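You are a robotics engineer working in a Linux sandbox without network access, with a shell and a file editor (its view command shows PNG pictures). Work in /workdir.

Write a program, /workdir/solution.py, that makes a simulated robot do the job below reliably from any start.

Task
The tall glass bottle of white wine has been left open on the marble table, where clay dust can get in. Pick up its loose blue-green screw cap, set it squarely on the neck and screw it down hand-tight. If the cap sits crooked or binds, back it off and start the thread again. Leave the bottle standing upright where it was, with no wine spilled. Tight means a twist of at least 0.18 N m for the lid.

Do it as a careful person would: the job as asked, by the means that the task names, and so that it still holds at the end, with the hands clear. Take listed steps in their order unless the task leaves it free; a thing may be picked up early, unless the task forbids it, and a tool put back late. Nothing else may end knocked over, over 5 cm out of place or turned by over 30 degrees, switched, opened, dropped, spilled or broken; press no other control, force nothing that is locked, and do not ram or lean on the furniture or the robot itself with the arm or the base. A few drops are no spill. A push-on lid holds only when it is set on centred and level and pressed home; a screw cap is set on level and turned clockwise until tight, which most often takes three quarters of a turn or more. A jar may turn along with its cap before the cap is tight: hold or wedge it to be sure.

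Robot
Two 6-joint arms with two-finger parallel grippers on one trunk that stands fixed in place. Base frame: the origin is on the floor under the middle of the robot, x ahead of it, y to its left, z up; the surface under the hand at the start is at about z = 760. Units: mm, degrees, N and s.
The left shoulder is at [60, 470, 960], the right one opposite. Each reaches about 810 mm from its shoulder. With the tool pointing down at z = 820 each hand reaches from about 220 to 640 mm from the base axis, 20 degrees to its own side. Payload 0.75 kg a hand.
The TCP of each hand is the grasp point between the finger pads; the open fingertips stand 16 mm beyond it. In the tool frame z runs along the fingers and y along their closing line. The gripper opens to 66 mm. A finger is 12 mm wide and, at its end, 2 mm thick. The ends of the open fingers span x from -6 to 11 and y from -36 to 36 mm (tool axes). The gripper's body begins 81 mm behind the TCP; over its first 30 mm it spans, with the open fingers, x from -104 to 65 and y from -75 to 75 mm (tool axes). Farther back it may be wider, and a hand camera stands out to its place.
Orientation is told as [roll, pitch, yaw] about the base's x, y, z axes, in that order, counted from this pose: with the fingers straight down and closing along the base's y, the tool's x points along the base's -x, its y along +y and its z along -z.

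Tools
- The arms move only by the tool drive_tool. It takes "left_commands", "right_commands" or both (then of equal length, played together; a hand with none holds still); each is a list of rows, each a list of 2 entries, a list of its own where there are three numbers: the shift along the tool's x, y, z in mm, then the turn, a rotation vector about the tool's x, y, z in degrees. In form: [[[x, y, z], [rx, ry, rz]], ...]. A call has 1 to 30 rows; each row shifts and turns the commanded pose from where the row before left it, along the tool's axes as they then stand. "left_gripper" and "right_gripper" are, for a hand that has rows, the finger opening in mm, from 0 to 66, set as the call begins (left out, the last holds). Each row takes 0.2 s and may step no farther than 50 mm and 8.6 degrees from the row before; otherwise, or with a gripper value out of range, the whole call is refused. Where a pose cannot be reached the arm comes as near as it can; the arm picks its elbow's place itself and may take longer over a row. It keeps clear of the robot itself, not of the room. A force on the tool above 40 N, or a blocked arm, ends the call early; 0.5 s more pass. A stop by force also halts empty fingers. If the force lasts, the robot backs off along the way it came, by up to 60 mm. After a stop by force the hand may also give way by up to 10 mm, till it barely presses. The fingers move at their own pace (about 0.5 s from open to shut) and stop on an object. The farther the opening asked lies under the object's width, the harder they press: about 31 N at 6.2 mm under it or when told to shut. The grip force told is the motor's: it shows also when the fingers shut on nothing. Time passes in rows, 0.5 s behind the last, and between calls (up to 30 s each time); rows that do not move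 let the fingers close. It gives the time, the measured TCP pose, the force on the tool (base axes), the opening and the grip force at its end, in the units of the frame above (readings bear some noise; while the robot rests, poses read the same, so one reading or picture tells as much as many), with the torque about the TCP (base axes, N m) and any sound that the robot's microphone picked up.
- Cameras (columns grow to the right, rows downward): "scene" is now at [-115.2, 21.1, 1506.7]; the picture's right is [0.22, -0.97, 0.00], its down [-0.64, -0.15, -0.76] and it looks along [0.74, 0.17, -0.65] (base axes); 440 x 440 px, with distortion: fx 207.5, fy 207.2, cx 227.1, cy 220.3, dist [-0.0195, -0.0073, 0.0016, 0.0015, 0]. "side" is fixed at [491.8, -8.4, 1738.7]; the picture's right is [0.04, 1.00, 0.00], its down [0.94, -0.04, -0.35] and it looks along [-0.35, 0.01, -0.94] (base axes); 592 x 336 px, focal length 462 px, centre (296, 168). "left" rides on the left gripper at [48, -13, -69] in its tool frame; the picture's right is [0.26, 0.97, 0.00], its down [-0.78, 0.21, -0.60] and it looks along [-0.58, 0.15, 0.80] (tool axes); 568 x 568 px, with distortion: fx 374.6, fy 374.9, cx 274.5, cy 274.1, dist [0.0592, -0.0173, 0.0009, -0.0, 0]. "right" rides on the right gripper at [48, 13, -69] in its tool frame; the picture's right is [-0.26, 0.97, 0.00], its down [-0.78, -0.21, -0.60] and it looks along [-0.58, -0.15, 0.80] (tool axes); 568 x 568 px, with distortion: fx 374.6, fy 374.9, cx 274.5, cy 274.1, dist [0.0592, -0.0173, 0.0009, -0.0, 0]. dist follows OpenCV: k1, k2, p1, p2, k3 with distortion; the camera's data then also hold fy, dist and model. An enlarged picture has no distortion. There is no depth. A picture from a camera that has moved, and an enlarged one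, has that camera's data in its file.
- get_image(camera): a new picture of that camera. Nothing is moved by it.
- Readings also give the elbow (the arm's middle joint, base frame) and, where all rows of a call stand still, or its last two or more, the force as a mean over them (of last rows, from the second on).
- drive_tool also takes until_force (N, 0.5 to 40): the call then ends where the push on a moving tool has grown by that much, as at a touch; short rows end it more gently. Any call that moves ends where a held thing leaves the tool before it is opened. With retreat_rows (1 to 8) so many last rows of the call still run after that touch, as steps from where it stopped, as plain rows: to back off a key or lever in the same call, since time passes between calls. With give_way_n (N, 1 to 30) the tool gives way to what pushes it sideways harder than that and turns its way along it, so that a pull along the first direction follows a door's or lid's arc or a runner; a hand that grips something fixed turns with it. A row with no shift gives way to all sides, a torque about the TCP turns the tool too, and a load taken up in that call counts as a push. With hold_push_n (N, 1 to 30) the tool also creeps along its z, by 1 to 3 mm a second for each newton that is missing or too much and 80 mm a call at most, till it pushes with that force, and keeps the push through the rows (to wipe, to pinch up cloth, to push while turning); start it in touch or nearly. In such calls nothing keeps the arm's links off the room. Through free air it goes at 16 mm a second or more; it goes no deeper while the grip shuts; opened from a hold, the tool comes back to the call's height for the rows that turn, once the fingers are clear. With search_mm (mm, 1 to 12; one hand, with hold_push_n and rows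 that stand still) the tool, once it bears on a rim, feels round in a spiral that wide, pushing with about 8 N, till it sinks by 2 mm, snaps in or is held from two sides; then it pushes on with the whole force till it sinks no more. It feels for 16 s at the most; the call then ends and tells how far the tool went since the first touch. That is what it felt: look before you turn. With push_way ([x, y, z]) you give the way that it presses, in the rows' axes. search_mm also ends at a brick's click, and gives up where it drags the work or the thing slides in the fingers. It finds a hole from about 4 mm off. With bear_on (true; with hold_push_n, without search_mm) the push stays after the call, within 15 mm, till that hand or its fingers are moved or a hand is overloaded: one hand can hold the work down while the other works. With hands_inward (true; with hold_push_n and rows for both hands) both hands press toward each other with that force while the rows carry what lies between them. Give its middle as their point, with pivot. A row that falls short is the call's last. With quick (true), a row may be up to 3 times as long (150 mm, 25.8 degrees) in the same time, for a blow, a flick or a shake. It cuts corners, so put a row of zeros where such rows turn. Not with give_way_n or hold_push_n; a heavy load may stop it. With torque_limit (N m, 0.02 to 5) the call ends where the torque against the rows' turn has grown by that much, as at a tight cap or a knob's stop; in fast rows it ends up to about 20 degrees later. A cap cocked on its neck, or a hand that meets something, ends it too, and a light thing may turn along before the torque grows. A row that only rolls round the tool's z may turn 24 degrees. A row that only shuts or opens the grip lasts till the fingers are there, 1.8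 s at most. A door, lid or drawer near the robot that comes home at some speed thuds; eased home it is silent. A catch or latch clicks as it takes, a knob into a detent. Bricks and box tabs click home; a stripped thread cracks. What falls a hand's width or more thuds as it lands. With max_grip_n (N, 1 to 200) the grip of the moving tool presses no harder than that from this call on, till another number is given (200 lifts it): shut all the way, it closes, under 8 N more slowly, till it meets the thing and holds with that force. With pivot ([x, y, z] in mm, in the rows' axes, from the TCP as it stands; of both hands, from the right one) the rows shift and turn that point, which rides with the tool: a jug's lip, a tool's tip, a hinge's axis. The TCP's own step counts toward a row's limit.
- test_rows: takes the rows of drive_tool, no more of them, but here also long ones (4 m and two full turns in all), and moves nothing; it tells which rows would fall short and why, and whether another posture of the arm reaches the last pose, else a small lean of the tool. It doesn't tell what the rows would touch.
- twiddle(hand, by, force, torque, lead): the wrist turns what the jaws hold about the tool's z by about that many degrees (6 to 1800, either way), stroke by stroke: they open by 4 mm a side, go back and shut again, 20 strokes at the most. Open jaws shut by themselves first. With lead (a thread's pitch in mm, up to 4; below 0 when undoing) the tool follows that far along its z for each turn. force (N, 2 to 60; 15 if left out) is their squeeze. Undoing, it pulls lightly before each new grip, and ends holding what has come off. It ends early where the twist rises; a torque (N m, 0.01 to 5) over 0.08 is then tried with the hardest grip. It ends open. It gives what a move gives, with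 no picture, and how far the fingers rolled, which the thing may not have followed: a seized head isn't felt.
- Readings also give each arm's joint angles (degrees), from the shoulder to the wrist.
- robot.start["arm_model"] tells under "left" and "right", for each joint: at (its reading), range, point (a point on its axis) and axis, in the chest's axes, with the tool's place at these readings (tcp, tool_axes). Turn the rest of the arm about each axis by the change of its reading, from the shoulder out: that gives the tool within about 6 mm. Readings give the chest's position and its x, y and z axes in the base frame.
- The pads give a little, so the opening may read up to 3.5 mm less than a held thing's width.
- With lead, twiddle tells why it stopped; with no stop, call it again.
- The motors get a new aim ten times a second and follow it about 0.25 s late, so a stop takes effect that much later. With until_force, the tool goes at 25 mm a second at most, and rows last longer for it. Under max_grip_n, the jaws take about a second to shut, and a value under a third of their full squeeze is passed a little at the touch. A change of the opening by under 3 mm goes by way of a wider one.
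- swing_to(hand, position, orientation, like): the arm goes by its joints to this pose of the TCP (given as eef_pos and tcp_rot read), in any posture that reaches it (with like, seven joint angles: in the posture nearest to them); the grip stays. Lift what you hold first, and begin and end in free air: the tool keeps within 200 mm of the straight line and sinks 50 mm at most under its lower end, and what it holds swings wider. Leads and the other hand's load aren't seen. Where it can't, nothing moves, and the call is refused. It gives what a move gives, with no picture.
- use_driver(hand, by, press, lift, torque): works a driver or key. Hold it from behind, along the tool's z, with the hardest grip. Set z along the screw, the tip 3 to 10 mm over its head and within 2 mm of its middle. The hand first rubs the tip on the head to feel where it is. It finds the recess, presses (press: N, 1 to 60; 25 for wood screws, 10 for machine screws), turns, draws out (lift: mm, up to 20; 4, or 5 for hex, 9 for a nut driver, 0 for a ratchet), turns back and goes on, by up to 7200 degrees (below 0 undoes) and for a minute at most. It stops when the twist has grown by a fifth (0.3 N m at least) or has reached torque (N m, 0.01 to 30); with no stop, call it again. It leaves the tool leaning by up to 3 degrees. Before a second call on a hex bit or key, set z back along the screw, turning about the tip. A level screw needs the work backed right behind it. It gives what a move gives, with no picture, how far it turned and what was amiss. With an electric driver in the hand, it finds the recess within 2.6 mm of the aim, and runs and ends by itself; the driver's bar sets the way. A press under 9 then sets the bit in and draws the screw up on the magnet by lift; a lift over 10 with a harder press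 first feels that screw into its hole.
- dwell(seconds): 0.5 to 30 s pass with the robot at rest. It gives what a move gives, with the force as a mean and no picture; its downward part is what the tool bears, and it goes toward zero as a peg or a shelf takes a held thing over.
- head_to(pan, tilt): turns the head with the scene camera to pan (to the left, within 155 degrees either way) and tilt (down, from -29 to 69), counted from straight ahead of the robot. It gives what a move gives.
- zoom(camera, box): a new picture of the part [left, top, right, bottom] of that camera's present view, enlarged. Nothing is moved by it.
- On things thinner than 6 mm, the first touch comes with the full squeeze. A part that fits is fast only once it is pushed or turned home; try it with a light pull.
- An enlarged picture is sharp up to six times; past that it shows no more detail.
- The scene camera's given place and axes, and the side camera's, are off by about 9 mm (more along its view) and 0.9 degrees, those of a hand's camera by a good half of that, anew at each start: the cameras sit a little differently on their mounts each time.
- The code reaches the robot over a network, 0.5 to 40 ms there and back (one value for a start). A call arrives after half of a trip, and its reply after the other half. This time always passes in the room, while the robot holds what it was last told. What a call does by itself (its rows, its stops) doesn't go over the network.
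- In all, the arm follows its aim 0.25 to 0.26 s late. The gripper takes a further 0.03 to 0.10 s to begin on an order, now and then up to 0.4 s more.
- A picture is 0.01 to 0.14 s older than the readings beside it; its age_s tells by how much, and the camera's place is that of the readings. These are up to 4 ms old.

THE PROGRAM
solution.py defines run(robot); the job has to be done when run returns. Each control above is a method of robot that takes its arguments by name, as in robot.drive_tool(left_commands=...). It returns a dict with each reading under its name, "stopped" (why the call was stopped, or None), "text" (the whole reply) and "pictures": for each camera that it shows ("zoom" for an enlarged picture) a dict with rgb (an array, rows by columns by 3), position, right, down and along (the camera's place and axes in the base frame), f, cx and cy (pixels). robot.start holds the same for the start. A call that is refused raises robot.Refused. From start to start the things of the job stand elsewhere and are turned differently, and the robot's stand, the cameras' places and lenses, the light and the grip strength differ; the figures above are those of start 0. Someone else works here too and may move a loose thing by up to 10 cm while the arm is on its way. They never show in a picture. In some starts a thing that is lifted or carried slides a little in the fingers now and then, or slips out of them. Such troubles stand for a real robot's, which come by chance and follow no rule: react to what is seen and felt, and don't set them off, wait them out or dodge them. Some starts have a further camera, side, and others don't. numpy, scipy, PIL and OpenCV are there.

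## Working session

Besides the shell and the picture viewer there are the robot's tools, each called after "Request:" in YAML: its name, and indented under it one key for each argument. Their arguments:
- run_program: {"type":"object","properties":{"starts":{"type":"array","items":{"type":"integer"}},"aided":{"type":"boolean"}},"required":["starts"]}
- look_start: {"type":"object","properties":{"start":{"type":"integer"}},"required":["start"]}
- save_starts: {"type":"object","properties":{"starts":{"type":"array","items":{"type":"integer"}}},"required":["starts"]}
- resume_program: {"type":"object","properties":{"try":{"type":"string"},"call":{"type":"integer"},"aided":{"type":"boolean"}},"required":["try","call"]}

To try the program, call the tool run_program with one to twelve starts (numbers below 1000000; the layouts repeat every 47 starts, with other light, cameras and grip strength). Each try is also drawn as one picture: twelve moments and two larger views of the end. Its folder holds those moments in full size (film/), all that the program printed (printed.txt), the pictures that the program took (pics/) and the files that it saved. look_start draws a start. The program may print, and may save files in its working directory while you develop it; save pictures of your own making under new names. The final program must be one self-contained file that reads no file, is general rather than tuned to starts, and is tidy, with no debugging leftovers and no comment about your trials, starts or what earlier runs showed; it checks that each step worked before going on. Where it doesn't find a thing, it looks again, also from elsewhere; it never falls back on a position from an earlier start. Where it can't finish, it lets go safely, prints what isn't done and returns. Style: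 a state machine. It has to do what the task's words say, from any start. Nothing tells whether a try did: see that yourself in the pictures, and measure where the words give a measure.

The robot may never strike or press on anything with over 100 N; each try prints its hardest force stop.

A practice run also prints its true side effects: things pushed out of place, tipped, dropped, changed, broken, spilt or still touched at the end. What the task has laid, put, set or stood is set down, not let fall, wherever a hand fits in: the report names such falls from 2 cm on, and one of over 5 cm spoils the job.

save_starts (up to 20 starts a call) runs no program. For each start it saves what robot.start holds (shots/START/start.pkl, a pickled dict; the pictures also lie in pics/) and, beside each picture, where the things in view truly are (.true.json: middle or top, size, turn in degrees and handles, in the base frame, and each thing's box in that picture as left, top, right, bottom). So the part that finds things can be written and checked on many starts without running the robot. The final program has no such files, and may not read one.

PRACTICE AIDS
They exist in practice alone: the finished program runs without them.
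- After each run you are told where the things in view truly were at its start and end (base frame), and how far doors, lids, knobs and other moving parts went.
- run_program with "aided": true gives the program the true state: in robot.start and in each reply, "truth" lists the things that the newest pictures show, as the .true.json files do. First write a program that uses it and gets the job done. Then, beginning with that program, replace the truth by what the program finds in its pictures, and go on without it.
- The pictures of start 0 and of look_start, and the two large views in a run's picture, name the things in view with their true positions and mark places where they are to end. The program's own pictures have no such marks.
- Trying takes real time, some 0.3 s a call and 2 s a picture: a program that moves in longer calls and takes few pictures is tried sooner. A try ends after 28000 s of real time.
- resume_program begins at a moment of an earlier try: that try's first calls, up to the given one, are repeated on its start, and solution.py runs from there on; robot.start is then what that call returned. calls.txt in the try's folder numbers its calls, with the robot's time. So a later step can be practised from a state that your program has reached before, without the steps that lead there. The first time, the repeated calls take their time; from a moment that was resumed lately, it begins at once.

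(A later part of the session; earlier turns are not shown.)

```bash
cd /workdir && ls && cat build.sh && ls dev tools && wc -l dev/p*.py
```

```text
__pycache__
build.sh
dev
out
pics
runs
shots
solution.py
start0
tools
#!/bin/bash
cd /workdir
if [ "$1" = final ]; then cat dev/p[0-9]*.py > solution.py; else cat dev/p[0-9]*.py dev/rec.py dev/harness.py $(for n in "$@"; do echo dev/$n.py; done) > solution.py; fi
python3 -m py_compile solution.py; date
dev:
binds.py
c1.py
c2.py
cock.py
cover.py
e1.py
e10.py
e11.py
e12.py
e13.py
e2.py
e3.py
e4.py
e5.py
e6.py
e7.py
e8.py
e9.py
f1.py
flip.py
g1.py
harness.py
lib0.py
moved.py
p1_geom.py
p2_calib.py
p3_rig.py
p4_things.py
p5_vision.py
p6_plan.py
p7_job.py
rec.py
redo.py
resume.py
slip.py
tipmore.py
tipslip.py
x_common.py

tools:
ba.py
bias.py
camerr.py
cmd.py
cov.py
dbg.py
ed.py
fingerfit.py
fiterr.py
fits.py
fz.py
handfit.py
lag.py
lagdata.py
mkresume.py
mont.py
off.py
pairs.py
pe.py
pe2.py
pe3.py
plantest.py
pv.py
refit.py
reltest.py
res.py
shapefit.py
stic.py
summ.py
t1.py
t2.py
t3.py
t4.py
t5.py
t6.py
t7.py
t8.py
t9.py
trace.py
turns.py
wb.py
  219 dev/p1_geom.py
  157 dev/p2_calib.py
  230 dev/p3_rig.py
   86 dev/p4_things.py
  272 dev/p5_vision.py
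  307 dev/p6_plan.py
  658 dev/p7_job.py
 1929 total
```

```bash
cd /workdir && cat dev/p1_geom.py dev/p2_calib.py
```

```text
"""Screw the loose cap onto the open wine bottle.

One hand, the capper, takes the cap from the table, sets it on the neck and turns it. The other, the helper, lends its
camera for a side view of the neck and then holds the bottle. The class Job at the end is the state machine; before it
come the geometry, the self-calibration, the arms, the things' shapes, the vision and the planning.
Units: mm, degrees, N and N m.
"""

import contextlib
import copy
import itertools
from collections import Counter
from dataclasses import dataclass, field

import cv2
import numpy as np
from scipy import ndimage, sparse
from scipy.optimize import least_squares
from scipy.spatial import KDTree
from scipy.spatial.transform import Rotation

UP = np.array([0.0, 0.0, 1.0])
FINGERS_DOWN = np.diag([-1.0, 1.0, -1.0])
JOINTS = [0, 1, 3, 4, 5, 6]
HANDS = ("left", "right")


# ---------------------------------------------------------------- geometry

def unit(v):
    v = np.asarray(v, float)
    return v / np.maximum(np.linalg.norm(v, axis=-1, keepdims=True), 1e-12)


def rot(vector):
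    """Rotation matrix of a rotation vector in degrees."""
    return cv2.Rodrigues(np.radians(np.asarray(vector, float)))[0]


def rotvec(matrix):
    return Rotation.from_matrix(matrix).as_rotvec(degrees=True)


def angle_between(a, b):
    return float(np.degrees(np.arccos(np.clip(unit(a) @ unit(b), -1, 1))))


def azimuth(v):
    return float(np.degrees(np.arctan2(v[1], v[0])))


def heading(degrees):
    return np.array([np.cos(np.radians(degrees)), np.sin(np.radians(degrees)), 0.0])


def wrap(degrees):
    return (degrees + 180.0) % 360.0 - 180.0


def turn_onto(a, b):
    """The shortest rotation vector that turns the direction a onto b."""
    return unit(np.cross(a, b)) * angle_between(a, b)


def leaning(towards, lean):
    """Tool axes with the fingers raised by `lean` from straight down to the compass way `towards`."""
    return rot([0, 0, towards]) @ rot([0, -lean, 0]) @ FINGERS_DOWN


def damped_solve(matrix, target, damping):
    """The least-squares solution of a linear system, kept small where the system hardly fixes it."""
    size = matrix.shape[1]
    return np.linalg.lstsq(np.r_[matrix, damping * np.eye(size)], np.r_[target, np.zeros(size)], rcond=None)[0]


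def skew(v):
    out = np.zeros(v.shape[:-1] + (3, 3))
    out[..., 0, 1], out[..., 0, 2], out[..., 1, 2] = -v[..., 2], v[..., 1], -v[..., 0]
    return out - np.swapaxes(out, -1, -2)


@dataclass
class Pose:
    p: np.ndarray
    R: np.ndarray

    def __mul__(self, other):
        return Pose(self.p + self.R @ other.p, self.R @ other.R)

    def inverse(self):
        return Pose(-self.R.T @ self.p, self.R.T)

    def outer(self, points):
        return np.asarray(points, float) @ self.R.T + self.p

    def inner(self, points):
        return (np.asarray(points, float) - self.p) @ self.R

    def shifted(self, by):
        return Pose(self.p + by, self.R)

    def turned(self, vector, about):
        turn = rot(vector)
        return Pose(about + turn @ (self.p - about), turn @ self.R)

    def minus(self, other):
        """Shift (mm) and turn (degrees), in base axes, that lead from `other` to this pose."""
        return np.r_[self.p - other.p, rotvec(self.R @ other.R.T)]

    def plus(self, step):
        return Pose(self.p + step[:3], rot(step[3:]) @ self.R)


class View:
    """A picture with its lens and the pose of its camera."""

    def __init__(self, camera, picture, joints=None):
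        self.camera, self.joints, self.rgb = camera, joints, picture["rgb"]
        self.f = float(picture["f"])
        self.K = np.array([[self.f, 0, picture["cx"] - 0.5],
                           [0, picture.get("fy", self.f), picture["cy"] - 0.5], [0, 0, 1]])
        self.dist = np.array(picture.get("dist", np.zeros(5)), float)
        u, _, vt = np.linalg.svd(np.array([picture["right"], picture["down"], picture["along"]]).T)
        self.told = self.pose = Pose(np.array(picture["position"], float), u @ vt)
        self.size = np.array(self.rgb.shape[1::-1])

    def project(self, points):
        """Pixels of base-frame points; what lies far outside the lens's field lands far off the picture."""
        local = self.pose.inner(points)
        x = local[..., :2] / np.maximum(local[..., 2:], 1e-3)
        r2 = np.minimum((x * x).sum(-1, keepdims=True), 2.5)
        k1, k2, p1, p2, k3 = self.dist
        tangential = np.array([p2, p1])
        radial = 1 + r2 * (k1 + r2 * (k2 + r2 * k3))
        x = x * (radial + 2 * np.clip(x @ tangential, -0.1, 0.1)[..., None]) + r2 * tangential
        return np.clip(x * self.K.diagonal()[:2] + self.K[:2, 2], -3e4, 3e4)

    def normalised(self, pixels):
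        return cv2.undistortPoints(np.asarray(pixels, float).reshape(-1, 1, 2), self.K, self.dist)[:, 0]

    def rays(self, pixels):
        x = self.normalised(pixels)
        return unit(np.c_[x, np.ones(len(x))] @ self.pose.R.T)

    def at_height(self, pixel, z):
        ray = self.rays(pixel)[0]
        return self.pose.p + ray * (z - self.pose.p[2]) / min(ray[2], -1e-3)

    def shows(self, pixels, margin=0):
        return ((pixels >= margin) & (pixels <= self.size - 1 - margin)).all(-1)

    def scale(self, point):
        """Pixels per mm at a point."""
        return self.f / max(self.pose.inner(point)[2], 1.0)

    def robot_mask(self, width):
        """The near-black patches at least `width` pixels wide: fingers, arms and the robot's stand."""
        dark = (self.rgb.max(2) < 75) & (np.ptp(self.rgb, axis=2) < 28)
        return cv2.morphologyEx(dark.astype(np.uint8), cv2.MORPH_OPEN, np.ones((int(width) | 1,) * 2))


class Chain:
    """Kinematics of one arm: three joints that place the wrist and three that meet in it."""

    def __init__(self, model, chest):
        self.axes = unit(np.array(model["axis"])[JOINTS] @ chest.R.T)
        self.points = chest.outer(np.array(model["point"])[JOINTS])
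        tool_axes = Rotation.from_matrix(np.array(model["tool_axes"]).T).as_matrix()
        self.home = chest * Pose(np.array(model["tcp"]), tool_axes)
        self.home, self.axes, self.points = self.frames(-np.array(model["at"])[JOINTS])
        self.limits = np.array(model["range"])[JOINTS]
        self.shoulder, elbow, wrist = self.points[[1, 2, 4]]
        self.upper, self.fore = np.linalg.norm(elbow - self.shoulder), np.linalg.norm(wrist - elbow)
        self.hand = np.linalg.norm(self.home.p - wrist)
        self.crook = angle_between(elbow - self.shoulder, wrist - elbow)

    def frames(self, q):
        """The tool's pose and each joint's axis and point at the joint angles q."""
        link, axes, points = Pose(np.zeros(3), np.eye(3)), [], []
        for axis, point, angle in zip(self.axes, self.points, q):
            axes.append(link.R @ axis)
            points.append(link.outer(point))
            turn = rot(axis * angle)
            link = link * Pose(point - turn @ point, turn)
        return link * self.home, np.array(axes), np.array(points)

    def pose(self, q):
        return self.frames(q)[0]

    def jacobian(self, q, at=None):
        tool, axes, points = self.frames(q)
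        return np.r_[np.radians(np.cross(axes, (tool.p if at is None else at) - points)).T, axes.T]

    def spare_reach(self, pose):
        return self.upper + self.fore - np.linalg.norm(pose.p - self.hand * pose.R[:, 2] - self.shoulder)

    def solutions(self, pose):
        """Elbow-up joint angles for a pose: one set for each way of bending the wrist."""
        reach = pose.p - self.hand * pose.R[:, 2] - self.shoulder
        span = np.linalg.norm(reach)
        if not 100 < span < self.upper + self.fore:
            return []
        at_shoulder, at_wrist = (np.degrees(np.arccos((a * a + span * span - b * b) / (2 * a * span)))
                                 for a, b in ((self.upper, self.fore), (self.fore, self.upper)))
        q = np.zeros(6)
        q[:3] = (azimuth(reach) * self.axes[0, 2], angle_between(reach, UP) - at_shoulder - self.crook,
                 at_shoulder + at_wrist + self.crook)
        straight, axes, _ = self.frames(q)
        basis = np.array([np.cross(axes[4], axes[3]), axes[4], axes[3]]).T
        turn = basis.T @ pose.R @ straight.R.T @ basis
        roll, bend, spin = np.degrees([np.arctan2(turn[1, 2], turn[0, 2]), np.arccos(np.clip(turn[2, 2], -1, 1)),
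                                       np.arctan2(turn[2, 1], -turn[2, 0])])
        sense = np.sign(axes[3] @ axes[5])
        both = [np.r_[q[:3], wrap(np.array([roll + flip, side * bend, sense * (spin + flip)]))]
                for side, flip in ((1, 0), (-1, 180))]
        return [s for s in both if (s > self.limits[:, 0] + 3).all() and (s < self.limits[:, 1] - 3).all()]

    def nearest(self, pose, like):
        return min(self.solutions(pose), key=lambda q: np.abs(q - like).sum(), default=None)


# ---------------------------------------------------------------- self-calibration

FINGER_OUTLINE = np.r_[np.linspace((-14.6, 3.0, -24.0), (-2.3, 0.1, 15.0), 14),
                       np.linspace((-0.8, 0.1, 16.1), (6.6, 0.5, 17.0), 7),
                       np.linspace((8.3, 1.3, 15.1), (13.3, 9.15, -6.9), 14)]


class Calibration:
    """The joints' zero errors and the cameras' mounting errors, found from the room's features in many views."""

    HAND_MOUNT = np.array([3.5, 3.5, 7.5, 0.4, 0.4, 0.4])
    PRIOR = np.r_[np.tile(np.r_[1.2, 1.2, 1.2, 2.5, 2.5, 2.5, HAND_MOUNT], 2), 1.6 * HAND_MOUNT]
    PLAY = np.array([0.6, 0.6, 0.6, 0.06, 0.06, 0.06])
    JOINT = {"left": slice(0, 6), "right": slice(12, 18)}
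    MOUNT = {"left": slice(6, 12), "right": slice(18, 24), "scene": slice(24, 30)}

    def __init__(self, chains):
        self.chains = chains
        self.values, self.expected, self.sigma = np.zeros(len(self.PRIOR)), np.zeros(len(self.PRIOR)), self.PRIOR.copy()

    def offsets(self, hand):
        return self.values[self.JOINT[hand]]

    def true(self, hand, q, told):
        """Where something on the hand truly is, given where the motors say it is."""
        chain = self.chains[hand]
        return chain.pose(q + self.offsets(hand)) * chain.pose(q).inverse() * told

    def camera_pose(self, view):
        mount = self.values[self.MOUNT[view.camera]]
        pose = view.told * Pose(mount[:3], rot(mount[3:]))
        return pose if view.joints is None else self.true(view.camera, view.joints, pose)

    def fit_fingers(self, views, tool, opening):
        """Find a hand camera's mounting from the fingers' outline, which alone stays dark in all its views."""
        view, brightest = copy.copy(views[-1]), np.max([view.rgb for view in views], axis=(0, 3))
        dark = cv2.morphologyEx((brightest < 105).astype(np.uint8), cv2.MORPH_OPEN, np.ones((3, 3)))
        distance = cv2.distanceTransform(1 - dark, cv2.DIST_L2, 0) - cv2.distanceTransform(dark, cv2.DIST_L2, 0)
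        distance = cv2.GaussianBlur(distance - 0.5 * np.sign(distance), (0, 0), 1.0)
        outline = FINGER_OUTLINE + [0, opening / 2, 0]
        outline = tool.outer(np.r_[outline, outline * [1, -1, 1]])

        def misses(mount):
            view.pose = view.told * Pose(mount[:3], rot(mount[3:]))
            pixels = view.project(outline)
            return np.r_[ndimage.map_coordinates(distance, pixels.T[::-1], order=1, mode="nearest"),
                         0.5 * mount / self.HAND_MOUNT]

        places = itertools.product(range(-12, 13, 3), range(-12, 13, 3), range(-21, 22, 7))
        start = min((np.r_[place, 0, 0, 0] for place in places), key=lambda mount: np.abs(misses(mount)).sum())
        found = least_squares(misses, start, loss="soft_l1", x_scale=self.HAND_MOUNT)
        if np.percentile(np.abs(found.fun), 80) < 1.2:
            own = self.MOUNT[view.camera]
            self.values[own], self.expected[own], self.sigma[own] = found.x, found.x, np.repeat([0.3, 0.15], 3)

    def _sensitivity(self, view):
        gain = np.zeros((6, len(self.values)))
        gain[:, self.MOUNT[view.camera]] = np.kron(np.eye(2), view.pose.R)
        if view.joints is not None:
            q = view.joints + self.offsets(view.camera)
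            gain[:, self.JOINT[view.camera]] = self.chains[view.camera].jacobian(q, view.pose.p)
        return gain

    @staticmethod
    def _features(view):
        if not hasattr(view, "features"):
            mask = cv2.dilate(view.robot_mask(9), np.ones((21, 21))) == 0
            sift = cv2.SIFT_create(900, contrastThreshold=0.015, enable_precise_upscale=True)
            keys, descriptors = sift.detectAndCompute(cv2.cvtColor(view.rgb, cv2.COLOR_RGB2GRAY), mask.astype(np.uint8))
            small = [i for i, key in enumerate(keys) if key.size < 14]
            view.features = None
            if len(small) >= 15:
                descriptors = descriptors[small]
                view.features = (view.normalised([keys[i].pt for i in small]),
                                 np.sqrt(descriptors / descriptors.sum(1, keepdims=True)))
        return view.features

    def _tracks(self, views):
        """Features that are seen in three views or more: view number, track number and direction of each sighting."""
        features = [self._features(view) for view in views]
        first = np.cumsum([0] + [len(f[0]) if f else 0 for f in features])
        links = [np.zeros((0, 2), int)]
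        for i, j in itertools.combinations(range(len(views)), 2):
            if not (features[i] and features[j]) or views[i].pose.R[:, 2] @ views[j].pose.R[:, 2] < 0.5:
                continue
            (xi, di), (xj, dj) = features[i], features[j]
            distance = 2 - 2 * di @ dj.T
            two = np.partition(distance, 1, axis=1)
            a = np.flatnonzero(two[:, 0] < 0.58 * two[:, 1])
            b = distance[a].argmin(1)
            if len(a) < 14:
                continue
            _, agree = cv2.findEssentialMat(xi[a], xj[b], np.eye(3), cv2.USAC_ACCURATE, 0.999, 1.2 / views[i].f)
            if agree is not None and agree.sum() >= 12:
                links.append(np.c_[a + first[i], b + first[j]][agree[:, 0] > 0])
        links = np.concatenate(links)
        graph = sparse.coo_matrix((np.ones(len(links)), links.T), shape=(first[-1],) * 2)
        track = sparse.csgraph.connected_components(graph, directed=False)[1]
        seen_in = np.repeat(np.arange(len(views)), np.diff(first))
        sightings = np.bincount(track)
        distinct = np.bincount(np.unique(track * len(views) + seen_in) // len(views))
        keep = ((sightings >= 3) & (sightings == distinct))[track]
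        directions = np.concatenate([np.zeros((0, 2))] + [f[0] for f in features if f])
        return seen_in[keep], np.unique(track[keep], return_inverse=True)[1], directions[keep]

    def fit(self, views):
        """Bundle adjustment. Returns how many sightings of each view agree with the result."""
        seen_in, track, seen = self._tracks(views)
        if len(track) < 60:
            return np.zeros(len(views), int)
        n, count, shared = len(track), track.max() + 1, len(self.values)
        focal = np.array([min(view.f, 500) for view in views])[seen_in, None]
        sigma = np.r_[self.sigma, np.concatenate([self.PLAY * (0.1 if v.joints is None else 1) for v in views])]
        play = np.zeros((len(views), 6))

        def blocks(jacobian, owner):
            return sparse.bsr_matrix((jacobian, owner, np.arange(n + 1)),
                                     shape=(2 * n, jacobian.shape[2] * (owner.max() + 1))).tocsr()

        for step, tolerance in enumerate(np.repeat([40, 20, 10, 5, 2, 1], [4, 3, 3, 3, 4, 6])):
            for view, own in zip(views, play):
                view.pose = self.camera_pose(view).plus(own)
            R = np.array([view.pose.R for view in views])[seen_in]
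            P = np.array([view.pose.p for view in views])[seen_in]
            if step in (0, 4, 7, 10):
                ray = unit(np.einsum("nij,nj->ni", R, np.c_[seen, np.ones(n)]))
                across = np.eye(3) * 1.0001 - ray[:, :, None] * ray[:, None, :]
                lhs, rhs = np.zeros((count, 3, 3)), np.zeros((count, 3))
                np.add.at(lhs, track, across)
                np.add.at(rhs, track, np.einsum("nij,nj->ni", across, P + 800 * ray))
                points = np.linalg.solve(lhs, rhs[..., None])[..., 0]
            offset = points[track] - P
            local = np.einsum("nji,nj->ni", R, offset)
            depth = np.maximum(local[:, 2:], 30)
            residual = (local[:, :2] / depth - seen) * focal
            error = np.linalg.norm(residual, axis=1) + 1e3 * (local[:, 2] < 30)
            weight = ((1 + (error / tolerance) ** 2) ** -0.5 / max(tolerance / 2, 0.6))[:, None]
            lens = np.concatenate([np.tile(np.eye(2), (n, 1, 1)), -(local[:, :2] / depth)[..., None]], 2)
            by_point = (lens * (focal * weight / depth)[..., None]) @ R.transpose(0, 2, 1)
            by_view = np.concatenate([-by_point, np.radians(by_point @ skew(offset))], 2)
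            A, B, r = blocks(by_view, seen_in), blocks(by_point, track), (residual * weight).ravel()
            inner = np.zeros((count, 3, 3))
            np.add.at(inner, track, by_point.transpose(0, 2, 1) @ by_point)
            inner += np.eye(3) * (1e-6 + 1e-4 * (tolerance > 2) * np.trace(inner, axis1=1, axis2=2)[:, None, None])
            inner = sparse.bsr_matrix((np.linalg.inv(inner), np.arange(count), np.arange(count + 1))).tocsr()
            mixed = A.T @ B
            gain = np.c_[np.concatenate([self._sensitivity(view) for view in views]), np.eye(play.size)][:A.shape[1]]
            normal = gain.T @ (A.T @ A - mixed @ inner @ mixed.T).toarray() @ gain + np.diag(sigma ** -2)
            strayed = np.r_[self.values - self.expected, play.ravel()]
            slope = gain.T @ (A.T @ r - mixed @ (inner @ (B.T @ r))) + strayed / sigma ** 2
            change = -np.linalg.solve(normal, slope)
            points -= (inner @ (B.T @ r + mixed.T @ (gain @ change))).reshape(-1, 3)
            self.values += change[:shared]
            play += change[shared:].reshape(-1, 6)
        return np.bincount(seen_in[error < 1.5], minlength=len(views))
```

```bash
cd /workdir && cat dev/p3_rig.py dev/p4_things.py
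```

```text
# ---------------------------------------------------------------- the robot

OUT_OF_REACH = "out of reach"


class Trouble(Exception):
    """A step did not work out."""


class Arm:
    """One arm in terms of true tool poses. Its commands lead each joint by what friction holds it back."""

    def __init__(self, rig, name):
        self.rig, self.name, self.chain = rig, name, rig.chains[name]
        self.command = self.told()
        self.learned = np.zeros((2, 6))
        self.shut = False

    def read(self, what):
        return np.array(self.rig.reading[f"{self.name}_{what}"])

    def told(self):
        turn = Rotation.from_euler("xyz", self.read("tcp_rot"), degrees=True).as_matrix()
        return Pose(self.read("eef_pos"), turn @ FINGERS_DOWN)

    def joints(self):
        return self.read("joint angles")[JOINTS]

    def opening(self):
        return float(self.read("gripper_width"))

    def grips(self):
        return self.shut and self.opening() > 15

    def check_grip(self):
        if not self.grips():
            raise Trouble(f"the cap has slipped out of the {self.name} hand")

    def offsets(self):
        return self.rig.calibration.offsets(self.name)

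    def tool(self):
        return self.rig.calibration.true(self.name, self.joints(), self.told())

    def posture(self, told=None):
        """True joint angles, finer than their readings, for the told pose or one near it."""
        q = self.joints()
        for _ in range(2):
            miss = (told or self.told()).minus(self.chain.pose(q))
            q = q + damped_solve(self.chain.jacobian(q), miss, 0.03)
        return q + self.offsets()

    def postures(self, poses):
        """True joint angles along true poses, each nearest to the one before."""
        out, q = [], self.posture()
        for pose in poses:
            q = self.chain.nearest(pose, q)
            if q is None:
                raise Trouble(f"the {self.name} arm cannot reach {np.round(pose.p)}")
            out.append(q)
        return out

    def leads(self, q):
        """How far a command must lead each joint to move it down (first row) or up (second row)."""
        lever = np.hypot(*(self.chain.frames(q)[2][4] - self.chain.shoulder)[:2]) - 250
        middle, half = [0, -0.0035 * lever, -0.1, 0, 0, 0], [0.15, 0.8 + 0.0017 * lever, 0.5, 0.2, 0.3, 0.2]
        return middle + np.outer([-1, 1], half) + self.learned

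    def aims(self, route, speed):
        """Aims through true postures at `speed` mm a row, and the sense in which each joint moves last."""
        q, aims, sense = self.posture(), [], np.zeros(6, int)
        lead = self.posture(self.command) - q
        for goal in route:
            fine = [self.chain.pose(between) for between in np.linspace(q, goal, 9)]
            steps = 8 * np.array([b.minus(a) for a, b in zip(fine, fine[1:])])
            count = max(np.linalg.norm(steps[:, :3], axis=1).max() / speed, np.abs(goal - q).max() / 9,
                        np.linalg.norm(steps[:, 3:], axis=1).max() / min(7.0, 0.4 * speed + 2))
            moving = np.abs(goal - q) > 0.02
            sense[moving] = np.sign(goal - q)[moving]
            for between in np.linspace(q, goal, int(count) + 2)[1:]:
                lead = np.where(sense, np.choose(sense > 0, self.leads(between)), lead)
                aims.append(self.chain.pose(between + lead - self.offsets()))
            q = goal
        return aims, sense

    def rows(self, aims):
        rows, last = [], self.command
        for aim in aims:
            way = aim.minus(last)
            count = int(max(np.linalg.norm(way[:3]) / 48, np.linalg.norm(way[3:]) / 8.3)) + 1
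            poses = [last.plus(way * share) for share in np.linspace(0, 1, count + 1)]
            steps = [a.inverse() * b for a, b in zip(poses, poses[1:])]
            rows += [[step.p.tolist(), rotvec(step.R).tolist()] for step in steps]
            last = aim
        return rows

    def drive(self, aims, **options):
        """Play aims (poses as the motors count them). Returns why it stopped, if it did."""
        return self.rig.drive({self: aims}, **options)

    def go(self, route, speed=30.0, learn=0.0):
        """Move through true postures; `learn` is the share of the last miss that is put down to friction."""
        aims, sense = self.aims(route, speed)
        before, stopped = self.posture(), self.drive(aims)
        if stopped and stopped != OUT_OF_REACH:
            raise Trouble(f"the {self.name} arm was stopped: {stopped}")
        if not stopped:
            miss = (route[-1] - self.posture()) * sense
            miss = np.where(np.abs(self.posture() - before) < 0.05, np.maximum(miss, 0.15), miss)
            self.learned[(sense > 0).astype(int), range(6)] += learn * sense * np.clip(miss, -0.8, 0.8)
            self.learned = np.clip(self.learned, -1.2, 1.2)
        return stopped

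    def swing(self, posture):
        """Go by the joints to a true posture. Past a straight wrist the robot has to find its own way."""
        if self.go([posture], learn=0.5):
            q = posture - self.offsets()
            aim = self.chain.pose(q)
            turn = Rotation.from_matrix(aim.R @ FINGERS_DOWN).as_euler("xyz", degrees=True)
            stopped = self.rig.call("swing_to", hand=self.name, position=aim.p.tolist(), orientation=turn.tolist(),
                                    like=np.insert(q, 2, 0.0).tolist())["stopped"]
            self.command = self.told() if stopped else aim
            if stopped:
                raise Trouble(f"the {self.name} arm was stopped: {stopped}")

    def line(self, goal, speed=15.0, learn=0.5):
        """Go straight to a true pose."""
        start = self.tool()
        way = goal.minus(start)
        count = int(max(np.linalg.norm(way[:3]) / speed, np.linalg.norm(way[3:]) / 5)) + 1
        route = self.postures([start.plus(way * share) for share in np.linspace(0, 1, count + 1)[1:]])
        self.go(route, 1.6 * speed + 8, learn)

    def correct(self, goal, height, learn=0.7):
        """One small move toward a true pose. The sticky lifting joints rest while the height is good enough."""
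        q, miss = self.posture(), goal.minus(self.tool())
        weights = np.array([3, 3, 1.5 if abs(miss[2]) > height else 0.2, 1.2, 1.2, 1.2])
        jacobian, free = self.chain.jacobian(q) * weights[:, None], np.ones(6)
        for least in (0, 0.06, 0.06):
            step = damped_solve(jacobian * free, miss * weights, 0.3)
            free *= np.abs(step) > least * np.array([0.5, 2, 2.5, 1.5, 1.5, 3])
        self.go([q + step * free], 8.0, learn)

    def settle(self, goal, across=0.7, height=1.5, tries=8):
        """Correct the command until the tool stands at a true pose. Returns what is missing."""
        for _ in range(tries):
            miss = goal.minus(self.tool())
            if np.hypot(*miss[:2]) < across and abs(miss[2]) < height and np.linalg.norm(miss[3:]) < 1.5:
                break
            self.correct(goal, height)
        return goal.minus(self.tool())

    def ease(self):
        """Stop straining against friction and against what the hand holds or touches."""
        q = self.posture()
        self.drive([self.chain.pose(q + self.leads(q).mean(0) - self.offsets())])

    def grip(self, opening):
        """Set the fingers and wait for them. Returns the opening that they reach."""
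        self.shut = opening == 0
        self.drive([self.command] * 3, **{f"{self.name}_gripper": opening})
        return self.opening()


class Rig:
    """The robot's arms, cameras and latest readings."""

    def __init__(self, robot):
        self.robot, self.reading = robot, dict(robot.start)
        chest = Pose(np.array(self.reading["chest position"]), np.array(self.reading["chest axes"]).T)
        self.chains = {hand: Chain(self.reading["arm_model"][hand], chest) for hand in HANDS}
        self.calibration = Calibration(self.chains)
        self.arms = {hand: Arm(self, hand) for hand in HANDS}
        self.lenses, self.bumps = {}, 0

    def call(self, control, **arguments):
        reply = getattr(self.robot, control)(**arguments)
        self.reading.update(reply)
        self.bumps += "force" in (reply.get("stopped") or "")
        return reply

    def _view(self, camera, picture):
        view = View(camera, picture, self.arms[camera].joints() if camera in HANDS else None)
        view.pose = self.calibration.camera_pose(view)
        return view

    def look(self, camera):
        view = self._view(camera, self.call("get_image", camera=camera)["pictures"][camera])
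        self.lenses[camera] = view, self.arms[camera].told() if camera in HANDS else None
        return view

    def lens(self, camera):
        """The camera's whole field as it stands now, with an old picture in it."""
        view, tool = self.lenses[camera]
        view = copy.copy(view)
        if camera in HANDS:
            view.told, view.joints = self.arms[camera].told() * tool.inverse() * view.told, self.arms[camera].joints()
        view.pose = self.calibration.camera_pose(view)
        return view

    def zoom(self, camera, points, margin):
        """An enlarged picture of some points and `margin` mm round them."""
        lens, points = self.lens(camera), np.atleast_2d(points)
        pixels = np.clip(lens.project(points), 0, lens.size)
        half = np.ptp(pixels, axis=0).max() / 2 + margin * lens.scale(points.mean(0))
        half = np.clip(half, lens.size.max() / 12, lens.size.min() / 2 - 1)
        middle = np.clip((pixels.min(0) + pixels.max(0)) / 2, half + 0.5, lens.size - half - 0.5)
        box = np.r_[middle - half, middle + half].tolist()
        return self._view(camera, self.call("zoom", camera=camera, box=box)["pictures"]["zoom"])

    def turn_head(self, pan, tilt):
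        self.call("head_to", pan=pan, tilt=tilt)
        self.look("scene")

    def drive(self, aims, **options):
        """Play the aims of one arm or of both. Returns why it stopped, if it did."""
        rows = {arm: arm.rows(path) for arm, path in aims.items()}
        length, stopped = max(map(len, rows.values())), None
        for first in range(0, length, 30):
            part = {f"{arm.name}_commands": (own + [[[0, 0, 0], [0, 0, 0]]] * (length - len(own)))[first:first + 30]
                    for arm, own in rows.items()}
            reply = self.call("drive_tool", **part, **options)
            stopped = reply["stopped"] or (OUT_OF_REACH if OUT_OF_REACH in reply["text"] else None)
            if stopped:
                break
        for arm, path in aims.items():
            arm.command = arm.told() if stopped else path[-1]
        return stopped


# ---------------------------------------------------------------- the things

TABLE = 760.0
CAP_RADIUS, CAP_HEIGHT = 16.5, 24.0
BOTTLE_HEIGHT, FOOT_RADIUS = 296.0, 36.0
BOTTLE_PROFILE = np.array([(4, 39.3), (120, 39.4), (140, 37.0), (165, 30.3), (190, 24.3), (215, 17.8), (235, 14.0),
                           (274, 13.4), (292, 14.1)])
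COLLAR_RADIUS, COLLAR_DEPTH = 15.2, 27.3
SEAT_DEPTH, SNUG_DEPTH, TIGHT_DEPTH = 17.2, 18.9, 20.2    # how far the cap covers the neck along its thread


def bottle_radius(height):
    return np.maximum(np.interp(height, *BOTTLE_PROFILE.T), 15.5)


@dataclass
class Body:
    """A round thing: the middle of its opening, its axis, and how well its outline matched a picture."""
    p: np.ndarray
    axis: np.ndarray = field(default_factory=UP.copy)
    match: float = 0.0

    def seen_from(self, pose):
        return Body(pose.inner(self.p), self.axis @ pose.R, self.match)

    def carried_by(self, pose):
        return Body(pose.outer(self.p), pose.R @ self.axis, self.match)

    @property
    def middle(self):
        return self.p + CAP_HEIGHT / 2 * self.axis

    @property
    def tilt(self):
        return angle_between(self.axis, UP)

    def turned_to(self, axis):
        """The cap with the same middle and another axis."""
        return Body(self.middle - CAP_HEIGHT / 2 * unit(axis), unit(axis), self.match)


@dataclass
class Shape:
    """Edges of a round thing. Walls are (radius, height, radius, height). Rings are (radius, height, rounding, kind):
    "top" and "bottom" end the thing, a "ridge" shows on the camera's side, and so does a "lip" that ends it below."""
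    walls: list
    rings: list
    spacing: float = 1.0

    def outline(self, body, eye):
        """Points on the edges seen from `eye`, the edges' directions and the outward directions there."""
        above = (eye - body.p) @ body.axis
        toward = eye - body.p - above * body.axis
        distance, toward = np.linalg.norm(toward), unit(toward)
        side, parts = np.cross(body.axis, toward), []
        for r0, h0, r1, h1 in self.walls:
            count = max(int(abs(h1 - h0) / self.spacing), 1)
            share, slope = (np.arange(count) + 0.5) / count, (r1 - r0) / (h1 - h0)
            r, h = r0 + (r1 - r0) * share, h0 + (h1 - h0) * share
            turn = np.arccos(np.clip((r - slope * (h - above)) / distance, -1, 1))
            parts += [np.c_[r, h, sign * turn, np.full((count, 3), (slope, 0, 1)), np.zeros(count)] for sign in (1, -1)]
        for r, h, rounding, kind in self.rings:
            rim, end = np.arccos(min(r / distance, 1)), {"top": 1, "bottom": -1, "ridge": 0, "lip": -9}[kind]
            first, last = {"ridge": (-rim - 0.4, rim + 0.4), "lip": (0.3 - rim, rim - 0.3)}.get(
                kind, (rim, 2 * np.pi - rim) if end * (above - h) > 0 else (-rim, rim))
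            count = int(np.pi * (r + rounding) / self.spacing)
            turn = first + (last - first) * (np.arange(count) + 0.5) / count
            grazing = unit(np.c_[np.full(count, abs(above - h)), end * np.abs(distance * np.cos(turn) - r)])
            parts.append(np.c_[(r, h) + rounding * grazing, turn, np.full((count, 4), (0, 1, 0, end))])
        r, h, turn, d_radius, d_turn, d_height, end = np.concatenate(parts).T[..., None]
        radial, around = np.cos(turn) * toward + np.sin(turn) * side, np.cos(turn) * side - np.sin(turn) * toward
        return body.p + r * radial + h * body.axis, d_radius * radial + d_turn * around + d_height * body.axis, \
            radial + end * body.axis


CAP_WALLS, CAP_TOP = [(15.6, 3.5, 15.6, 16.5), (15.9, 18.5, 15.9, 22)], (14.4, 22.3, 1.5, "top")
CAP = Shape(CAP_WALLS + [(15.45, -2, 15.45, 1)], [CAP_TOP, (14.4, -2.7, 0.9, "bottom")])
CAP_ON_NECK = Shape(CAP.walls, [CAP_TOP, (15.0, -4.2, 0, "lip")])
CAP_ON_TABLE = Shape(CAP_WALLS, [CAP_TOP, (15.6, 0.2, 0, "bottom")])
NECK = Shape([(13.4, -46, 13.4, -30), (14.1, -16.5, 14.1, -4.5), (13.25, -23.5, 13.25, -19.5)],
             [(15.3, -25.5, 0, "ridge"), (13.4, -2.85, 0, "top")])
BOTTLE_WALLS = [(r0, h0 - BOTTLE_HEIGHT, r1, h1 - BOTTLE_HEIGHT)
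                for (h0, r0), (h1, r1) in zip(BOTTLE_PROFILE, BOTTLE_PROFILE[1:])]
BOTTLE = Shape(BOTTLE_WALLS, NECK.rings + [(35, 4 - BOTTLE_HEIGHT, 4, "bottom")], 3.0)
```

```bash
cd /workdir && cat dev/p5_vision.py
```

```text
# ---------------------------------------------------------------- vision

GOOD_MATCH, FAIR_MATCH = 0.4, 0.27    # for a thing in full view, and for a cap between the fingers


def sample(image, pixels):
    pixels = np.asarray(pixels, np.float32)
    return cv2.remap(image, pixels[..., 0], pixels[..., 1], cv2.INTER_LINEAR, borderMode=cv2.BORDER_REPLICATE)


def tealness(colours):
    """Near 1 on the cap's blue-green, about 0 on greys and lower on warm colours."""
    red, green, blue = np.moveaxis(colours, -1, 0)
    return ((green + blue) / 2 - 0.35 * np.abs(green - blue) - red) / (colours.max(-1) + 18)


def wine_likeness(colours):
    red, green, blue = np.moveaxis(colours, -1, 0)
    return (np.minimum(red, green) - blue - np.abs(red - green)) / (colours.max(-1) + 18)


def edges_of(shape, body, view):
    """The shape's edge points, their pixels and the outward normals in the picture."""
    points, along, outward = shape.outline(body, view.pose.p)
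    pixels = view.project(points)
    normals = unit(view.project(points + 0.1 * along) - pixels) @ [[0, 1], [-1, 0]]
    facing = ((view.project(points + 0.1 * outward) - pixels) * normals).sum(1)
    return points, pixels, normals * np.sign(facing)[:, None]


class Edges:
    """How much a picture looks like an edge at given pixels, across given outward normals."""

    def __init__(self, view, blur, robot):
        self.view, self.blur, self.robot = view, max(blur, 0.8), robot.astype(np.float32)
        self.colours = cv2.GaussianBlur(view.rgb.astype(np.float32), (0, 0), self.blur)
        self.faint = 0.1 * np.percentile(self.colours[::4, ::4], 90) + 3

    def across(self, pixels, normals, distance):
        return sample(self.colours, pixels - distance * normals), sample(self.colours, pixels + distance * normals)

    def in_sight(self, pixels, normals):
        return self.view.shows(pixels, 2) * (1 - sample(self.robot, pixels - (2 * self.blur + 1) * normals))

    def __call__(self, pixels, normals):
        inside, outside = self.across(pixels, normals, self.blur)
        step = np.linalg.norm(inside - outside, axis=-1)
        return step / (step + self.faint) * self.in_sight(pixels, normals) * self.likeness(pixels, normals)


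class GlassEdges(Edges):
    """Glass is darker than what lies behind it, unless that is dark itself."""

    def likeness(self, pixels, normals):
        inside, outside = self.across(pixels, normals, 1.5 * self.blur)
        darker = (outside - inside).mean(-1) / self.faint
        return np.maximum(np.clip(0.6 + 2 * darker, 0.3, 1), np.clip(1.3 - outside.mean(-1) / (4 * self.faint), 0, 0.8))


class CapEdges(Edges):
    """The cap's colour lies on the inside only. Shade and the camera itself may tinge the rest with blue."""

    def __init__(self, view, blur, robot):
        super().__init__(view, blur, robot)
        teal = tealness(self.colours[::4, ::4])
        self.tinge = np.percentile(np.r_[0, np.maximum(teal[teal < 0.22], 0)], 70)

    def likeness(self, pixels, normals):
        inside, outside = map(tealness, self.across(pixels, normals, 2.2 * self.blur + 1))
        return np.clip((inside - outside - 0.02) / 0.12, 0, 1) * np.clip((0.13 + self.tinge - outside) / 0.1, 0.1, 1)


def slide(shape, body, edges, reach, depth):
    """Places, up to `reach` mm across the view and `depth` mm along it, where the outline matches best."""
    view, found = edges.view, []
    eye, distance, span = view.pose.p, np.linalg.norm(body.p - view.pose.p), reach * view.scale(body.p)
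    steps = np.linspace(-span, span, 2 * min(int(span / (1.3 * edges.blur)), 60) + 3)
    shifts = np.stack(np.meshgrid(steps, steps), -1).reshape(-1, 2)
    count = int(depth / (0.035 * distance) + 0.5)
    for farther in distance * (1 + 0.035 * np.arange(-count, count + 1)):
        _, pixels, normals = edges_of(shape, Body(eye + farther * unit(body.p - eye), body.axis), view)
        every = slice(None, None, max(len(pixels) // 60, 1))
        scores = edges(pixels[every, None] + shifts, normals[every, None]).mean(0)
        grid = scores.reshape(len(steps), -1)
        for best in np.flatnonzero((grid == ndimage.maximum_filter(grid, 5)) & (grid > 0.85 * grid.max())):
            ray = view.rays(view.project(body.p) + shifts[best])[0]
            found.append(Body(eye + farther * ray, body.axis, scores[best]))
    return sorted(found, key=lambda place: -place.match)


def fit(shape, body, levels, guess, sigma):
    """Refine a body's place and tilt on ever finer edges. `sigma`: how far x, y, z and tilt may be off the guess."""
    prior, view = 1 / np.r_[sigma, sigma[3], sigma[3]] ** 2, levels[0].view
    for edges in np.repeat(levels, 3):
        scale, spread = view.scale(body.p), 1.6 * edges.blur
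        points, pixels, normals = edges_of(shape, body, view)
        offsets = np.linspace(-2.4 * spread, 2.4 * spread, 21)
        strength = edges(pixels[:, None] + offsets[:, None] * normals[:, None], normals[:, None])
        peaks = (strength[:, 1:-1] >= strength[:, :-2]) & (strength[:, 1:-1] > strength[:, 2:])
        merit = peaks * strength[:, 1:-1] ** 2 * np.exp(-0.5 * (offsets[1:-1] / spread) ** 2)
        rows, best = np.arange(len(points)), merit.argmax(1)
        a, b, c = (strength[rows, best + i] for i in range(3))
        summit = np.clip((a - c) / np.minimum(2 * (a + c - 2 * b), -1e-6), -0.5, 0.5)
        miss = offsets[best + 1] + (offsets[1] - offsets[0]) * summit
        weight = merit[rows, best] / (1 + (miss / spread) ** 2) / ((0.2 * scale) ** 2 + 0.5)
        gain = np.stack([((view.project(points + 0.1 * e) - pixels) * normals).sum(1) * 10 for e in np.eye(3)], 1)
        gain = np.c_[gain, np.radians(np.cross(points - body.p, gain))]
        off = np.r_[body.p - guess.p, turn_onto(guess.axis, body.axis)]
        step = np.linalg.solve(np.diag(prior) + gain.T * weight @ gain, gain.T @ (weight * miss) - prior * off)
        shown = max(edges.in_sight(pixels[:, None], normals[:, None]).sum(), 0.6 * len(points))
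        body = Body(body.p + step[:3], rot(step[3:]) @ body.axis, np.sqrt(merit[rows, best]).sum() / shown)
    return body


def locate(shape, view, guess, reach, tilt=1.0, height=None):
    """The best fit of a shape within `reach` mm of a guess, which may be off by about `tilt` and `height`."""
    scale, kind = view.scale(guess.p), GlassEdges if shape in (BOTTLE, NECK) else CapEdges
    if not view.shows(view.project(guess.p), -reach * scale - 0.3 * view.size[0]) or scale > 25:
        return Body(guess.p, guess.axis)
    robot = view.robot_mask(max(5 * scale, 3))
    levels = [kind(view, blur * shape.spacing * scale, robot) for blur in (0.55, 0.3, 0.15)]
    sigma = np.array([0.6 * reach, 0.6 * reach, height or 0.6 * reach, tilt])
    depth = 1.5 / np.linalg.norm(unit(guess.p - view.pose.p) / sigma[:3])
    starts = slide(shape, guess, levels[0], reach, depth)[:4] or [guess]
    return max((fit(shape, start, levels, guess, sigma) for start in starts), key=lambda body: body.match)


def colours_across(view, middle, normal, half):
    """The colours on a square patch that faces along `normal`, softened a little."""
    side = unit(np.cross(normal, view.pose.R[:, 1]))
    grid = np.array(list(itertools.product(np.linspace(-half, half, 11), repeat=2)))
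    colours = cv2.GaussianBlur(view.rgb.astype(np.float32), (0, 0), min(0.3 * view.scale(middle), 8))
    return sample(colours, view.project([middle + grid @ [side, np.cross(side, unit(normal))]]))[0]


def locate_cap(view, guess, reach):
    """The best fit of a cap that may have tilted by some tens of degrees. Green glass alone does not pass for it."""
    axes = [guess.axis] + [rot(22 * heading(way)) @ guess.axis for way in range(0, 360, 60)]
    fits = [locate(CAP, view, guess.turned_to(axis), reach, 10) for axis in axes]
    cap = max(fits, key=lambda cap: cap.match + 0.03 * (cap is fits[0]))
    teal = tealness(colours_across(view, cap.middle, view.pose.p - cap.middle, 9))
    return cap if np.median(teal) > 0.3 else Body(guess.p)


def locate_on_table(view, guess, reach, height=None):
    """The best fit of a cap on the table: upright, upside down or on its side."""
    upright = locate(CAP_ON_TABLE, view, guess.turned_to(UP), reach, 1, height)
    if upright.match > 0.6:
        return upright
    inverted = locate(CAP, view, guess.turned_to(-UP), reach, 1, height)
    lying = max((locate(CAP, view, guess.turned_to(heading(way)), reach, 10, height) for way in range(0, 180, 30)),
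                key=lambda cap: cap.match)
    lying = locate(CAP, view, lying.turned_to(lying.axis * [1, 1, 0]), 3, 1)
    return max(upright, inverted, right_way_round(lying, view), key=lambda cap: cap.match)


def right_way_round(cap, view):
    """Tell a cap's ends apart by the one in view: the top is evenly coloured, the hollow is not."""
    cap = cap.turned_to(cap.axis * np.sign((view.pose.p - cap.middle) @ cap.axis))
    dark, light = np.percentile(colours_across(view, cap.p + CAP_HEIGHT * cap.axis, cap.axis, 7)[:, 1], [10, 90])
    return cap.turned_to(-cap.axis) if light - dark > 0.42 * (light + 10) else cap


def offset_from_neck(cap, view, offset, sight):
    """Refine a cap's offset from the mouth, as one camera has it along its line of `sight`, by a second camera's view.
    One camera alone may take the glass's inner edge for the outer one, and misjudge how far away it is."""
    necks = {shift: locate(NECK, view, Body(cap.p - offset + shift * unit(sight) + 2 * UP), 3, 0.8, 1.5)
             for shift in range(-15, 16, 5)}
    shift = max(necks, key=lambda shift: necks[shift].match - 0.006 * abs(shift))
    if necks[shift].match < 0.33:
        return offset
    return fused([(offset, sight, (0.3, 0.4, 0.013 * np.linalg.norm(sight) + abs(shift))),
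                  (cap.p - necks[shift].p, necks[shift].p - view.pose.p, (0.55, 20, 20))])


def depth_on_neck(cap, view):
    """How far a cap covers the neck, by the dark band of the bottle's collar under it. None without such a band."""
    toward, depths = azimuth(view.pose.p - cap.p), np.arange(-8, 26, 0.2)
    arc = cap.p + COLLAR_RADIUS * np.array([heading(toward + turn) for turn in np.linspace(-70, 70, 41)])
    green = cv2.GaussianBlur(view.rgb[..., 1].astype(np.float32), (0, 0), 1)
    light = np.log(sample(green, view.project(arc + (depths[:, None, None] - COLLAR_DEPTH) * UP)) + 10).mean(1)
    light = ndimage.uniform_filter1d(light, 9)
    darker = np.minimum(light[:-24], light[24:]) - light[12:-12]
    return depths[12 + darker.argmax()] if darker.max() > 0.2 else None


def bottle_places(view):
    """Where on the table a picture shows the bottle's outline round the wine's colour, the likeliest first."""
    edges, found = GlassEdges(view, 1.0, view.robot_mask(7)), []
    wine = np.clip(wine_likeness(edges.colours) / 0.3, 0, 1)
    offsets = np.array(list(itertools.product(np.arange(-48, 50, 6), np.arange(-48, 50, 4), [0])))
    for x, y in itertools.product(range(150, 700, 100), range(-500, 550, 100)):
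        mouth = np.array([x, y, TABLE + BOTTLE_HEIGHT])
        points, _, normals = edges_of(BOTTLE, Body(mouth), view)
        scores = edges(view.project(points[::4, None] + offsets), normals[::4, None]).mean(0)
        core = mouth - np.outer(np.linspace(0.6, 0.75, 4) * BOTTLE_HEIGHT, UP)
        scores *= 0.4 + 0.6 * sample(wine, view.project(core[:, None] + offsets)).mean(0)
        found.append(Body(mouth + offsets[scores.argmax()], match=scores.max()))
    return sorted(found, key=lambda place: -place.match)


def holds_wine(bottle, view):
    """Whether a fair part of the bottle's belly has the wine's colour."""
    side = unit(np.cross(bottle.p - view.pose.p, UP))
    core = bottle.p - np.outer(np.linspace(0.6, 0.9, 12) * BOTTLE_HEIGHT, UP)
    belly = core[:, None] + np.outer(np.linspace(-20, 20, 5), side)
    colours = sample(cv2.GaussianBlur(view.rgb.astype(np.float32), (0, 0), 2), view.project(belly))
    return (wine_likeness(colours) > 0.12).mean() > 0.22


def teal_spots(view):
    """Middle pixel and area of each patch in the cap's colour, the largest first."""
    colours = cv2.GaussianBlur(view.rgb.astype(np.float32), (0, 0), 1.0)
    teal = (tealness(colours) > 0.3) & (np.abs(colours[..., 1] - colours[..., 2]) < 0.28 * colours.max(-1))
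    labels, count = ndimage.label(ndimage.binary_fill_holes(ndimage.binary_opening(teal, iterations=2)))
    spots = [(np.argwhere(labels == n).mean(0)[::-1], (labels == n).sum()) for n in range(1, count + 1)]
    return sorted(spots, key=lambda spot: -spot[1])


def cap_places(view):
    """Where on the table a picture shows a patch of the cap's colour and size, the likeliest first."""
    found = []
    for pixel, area in teal_spots(view):
        middle = view.at_height(pixel, TABLE + CAP_HEIGHT / 2)
        share = area / (2 * CAP_RADIUS * view.scale(middle)) ** 2
        if 0.15 < share < 2.2 and 50 < middle[0] < 800 and abs(middle[1]) < 800:
            found.append(Body(middle - CAP_HEIGHT / 2 * UP, match=-abs(np.log(share / 0.8))))
    return sorted(found, key=lambda place: -place.match)


def bare_table(view):
    """The pixels that are about as light as the table top."""
    light = cv2.GaussianBlur(view.rgb, (0, 0), 1.5).min(2)
    return (light > max(0.65 * np.percentile(light, 92), 50)).astype(np.float32)


def table_round(place, least, most):
    """Points on the table between two distances from a place."""
    steps = np.arange(-most, most + 1, 6)
    ring = [(x, y, 0) for x in steps for y in steps if least <= np.hypot(x, y) <= most]
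    return np.r_[place[:2], TABLE] + ring


def free_places(view, bottle):
    """Places for the cap, well away from the bottle, round which a picture shows nothing but the table."""
    bare, found = bare_table(view), []
    for place in np.array(list(itertools.product((330, 370, 290), range(-280, 281, 40), [TABLE + CAP_HEIGHT / 2]))):
        pixels = view.project([table_round(place, 0, 60)])
        if view.shows(pixels).all() and sample(bare, pixels).all() and np.hypot(*(place - bottle.p)[:2]) > 160:
            found.append(place)
    return sorted(found, key=lambda place: abs(place[1]))


def crowding(view, cap, bottle):
    """The share of the table beside and before the cap that other things than the bottle and the robot may cover."""
    known = np.maximum(bare_table(view), view.robot_mask(7))
    cv2.fillConvexPoly(known, cv2.convexHull(edges_of(BOTTLE, bottle, view)[1].astype(np.int32)), 1)
    ground = table_round(cap.middle, 42, 90)
    pixels = view.project([ground[ground[:, 0] < cap.middle[0] + 55]])
    return 1 - (sample(known, pixels) * view.shows(pixels)).mean()


def fused(measurements):
    """One vector from several, each given with its line of sight and its errors sideways, upward and along that."""
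    total, weighted = np.zeros((3, 3)), np.zeros(3)
    for value, sight, sigma in measurements:
        sideways = unit(np.cross(sight, UP))
        axes = np.array([sideways, np.cross(sideways, unit(sight)), unit(sight)]) / np.array(sigma)[:, None]
        total, weighted = total + axes.T @ axes, weighted + axes.T @ axes @ value
    return np.linalg.solve(total, weighted)
```

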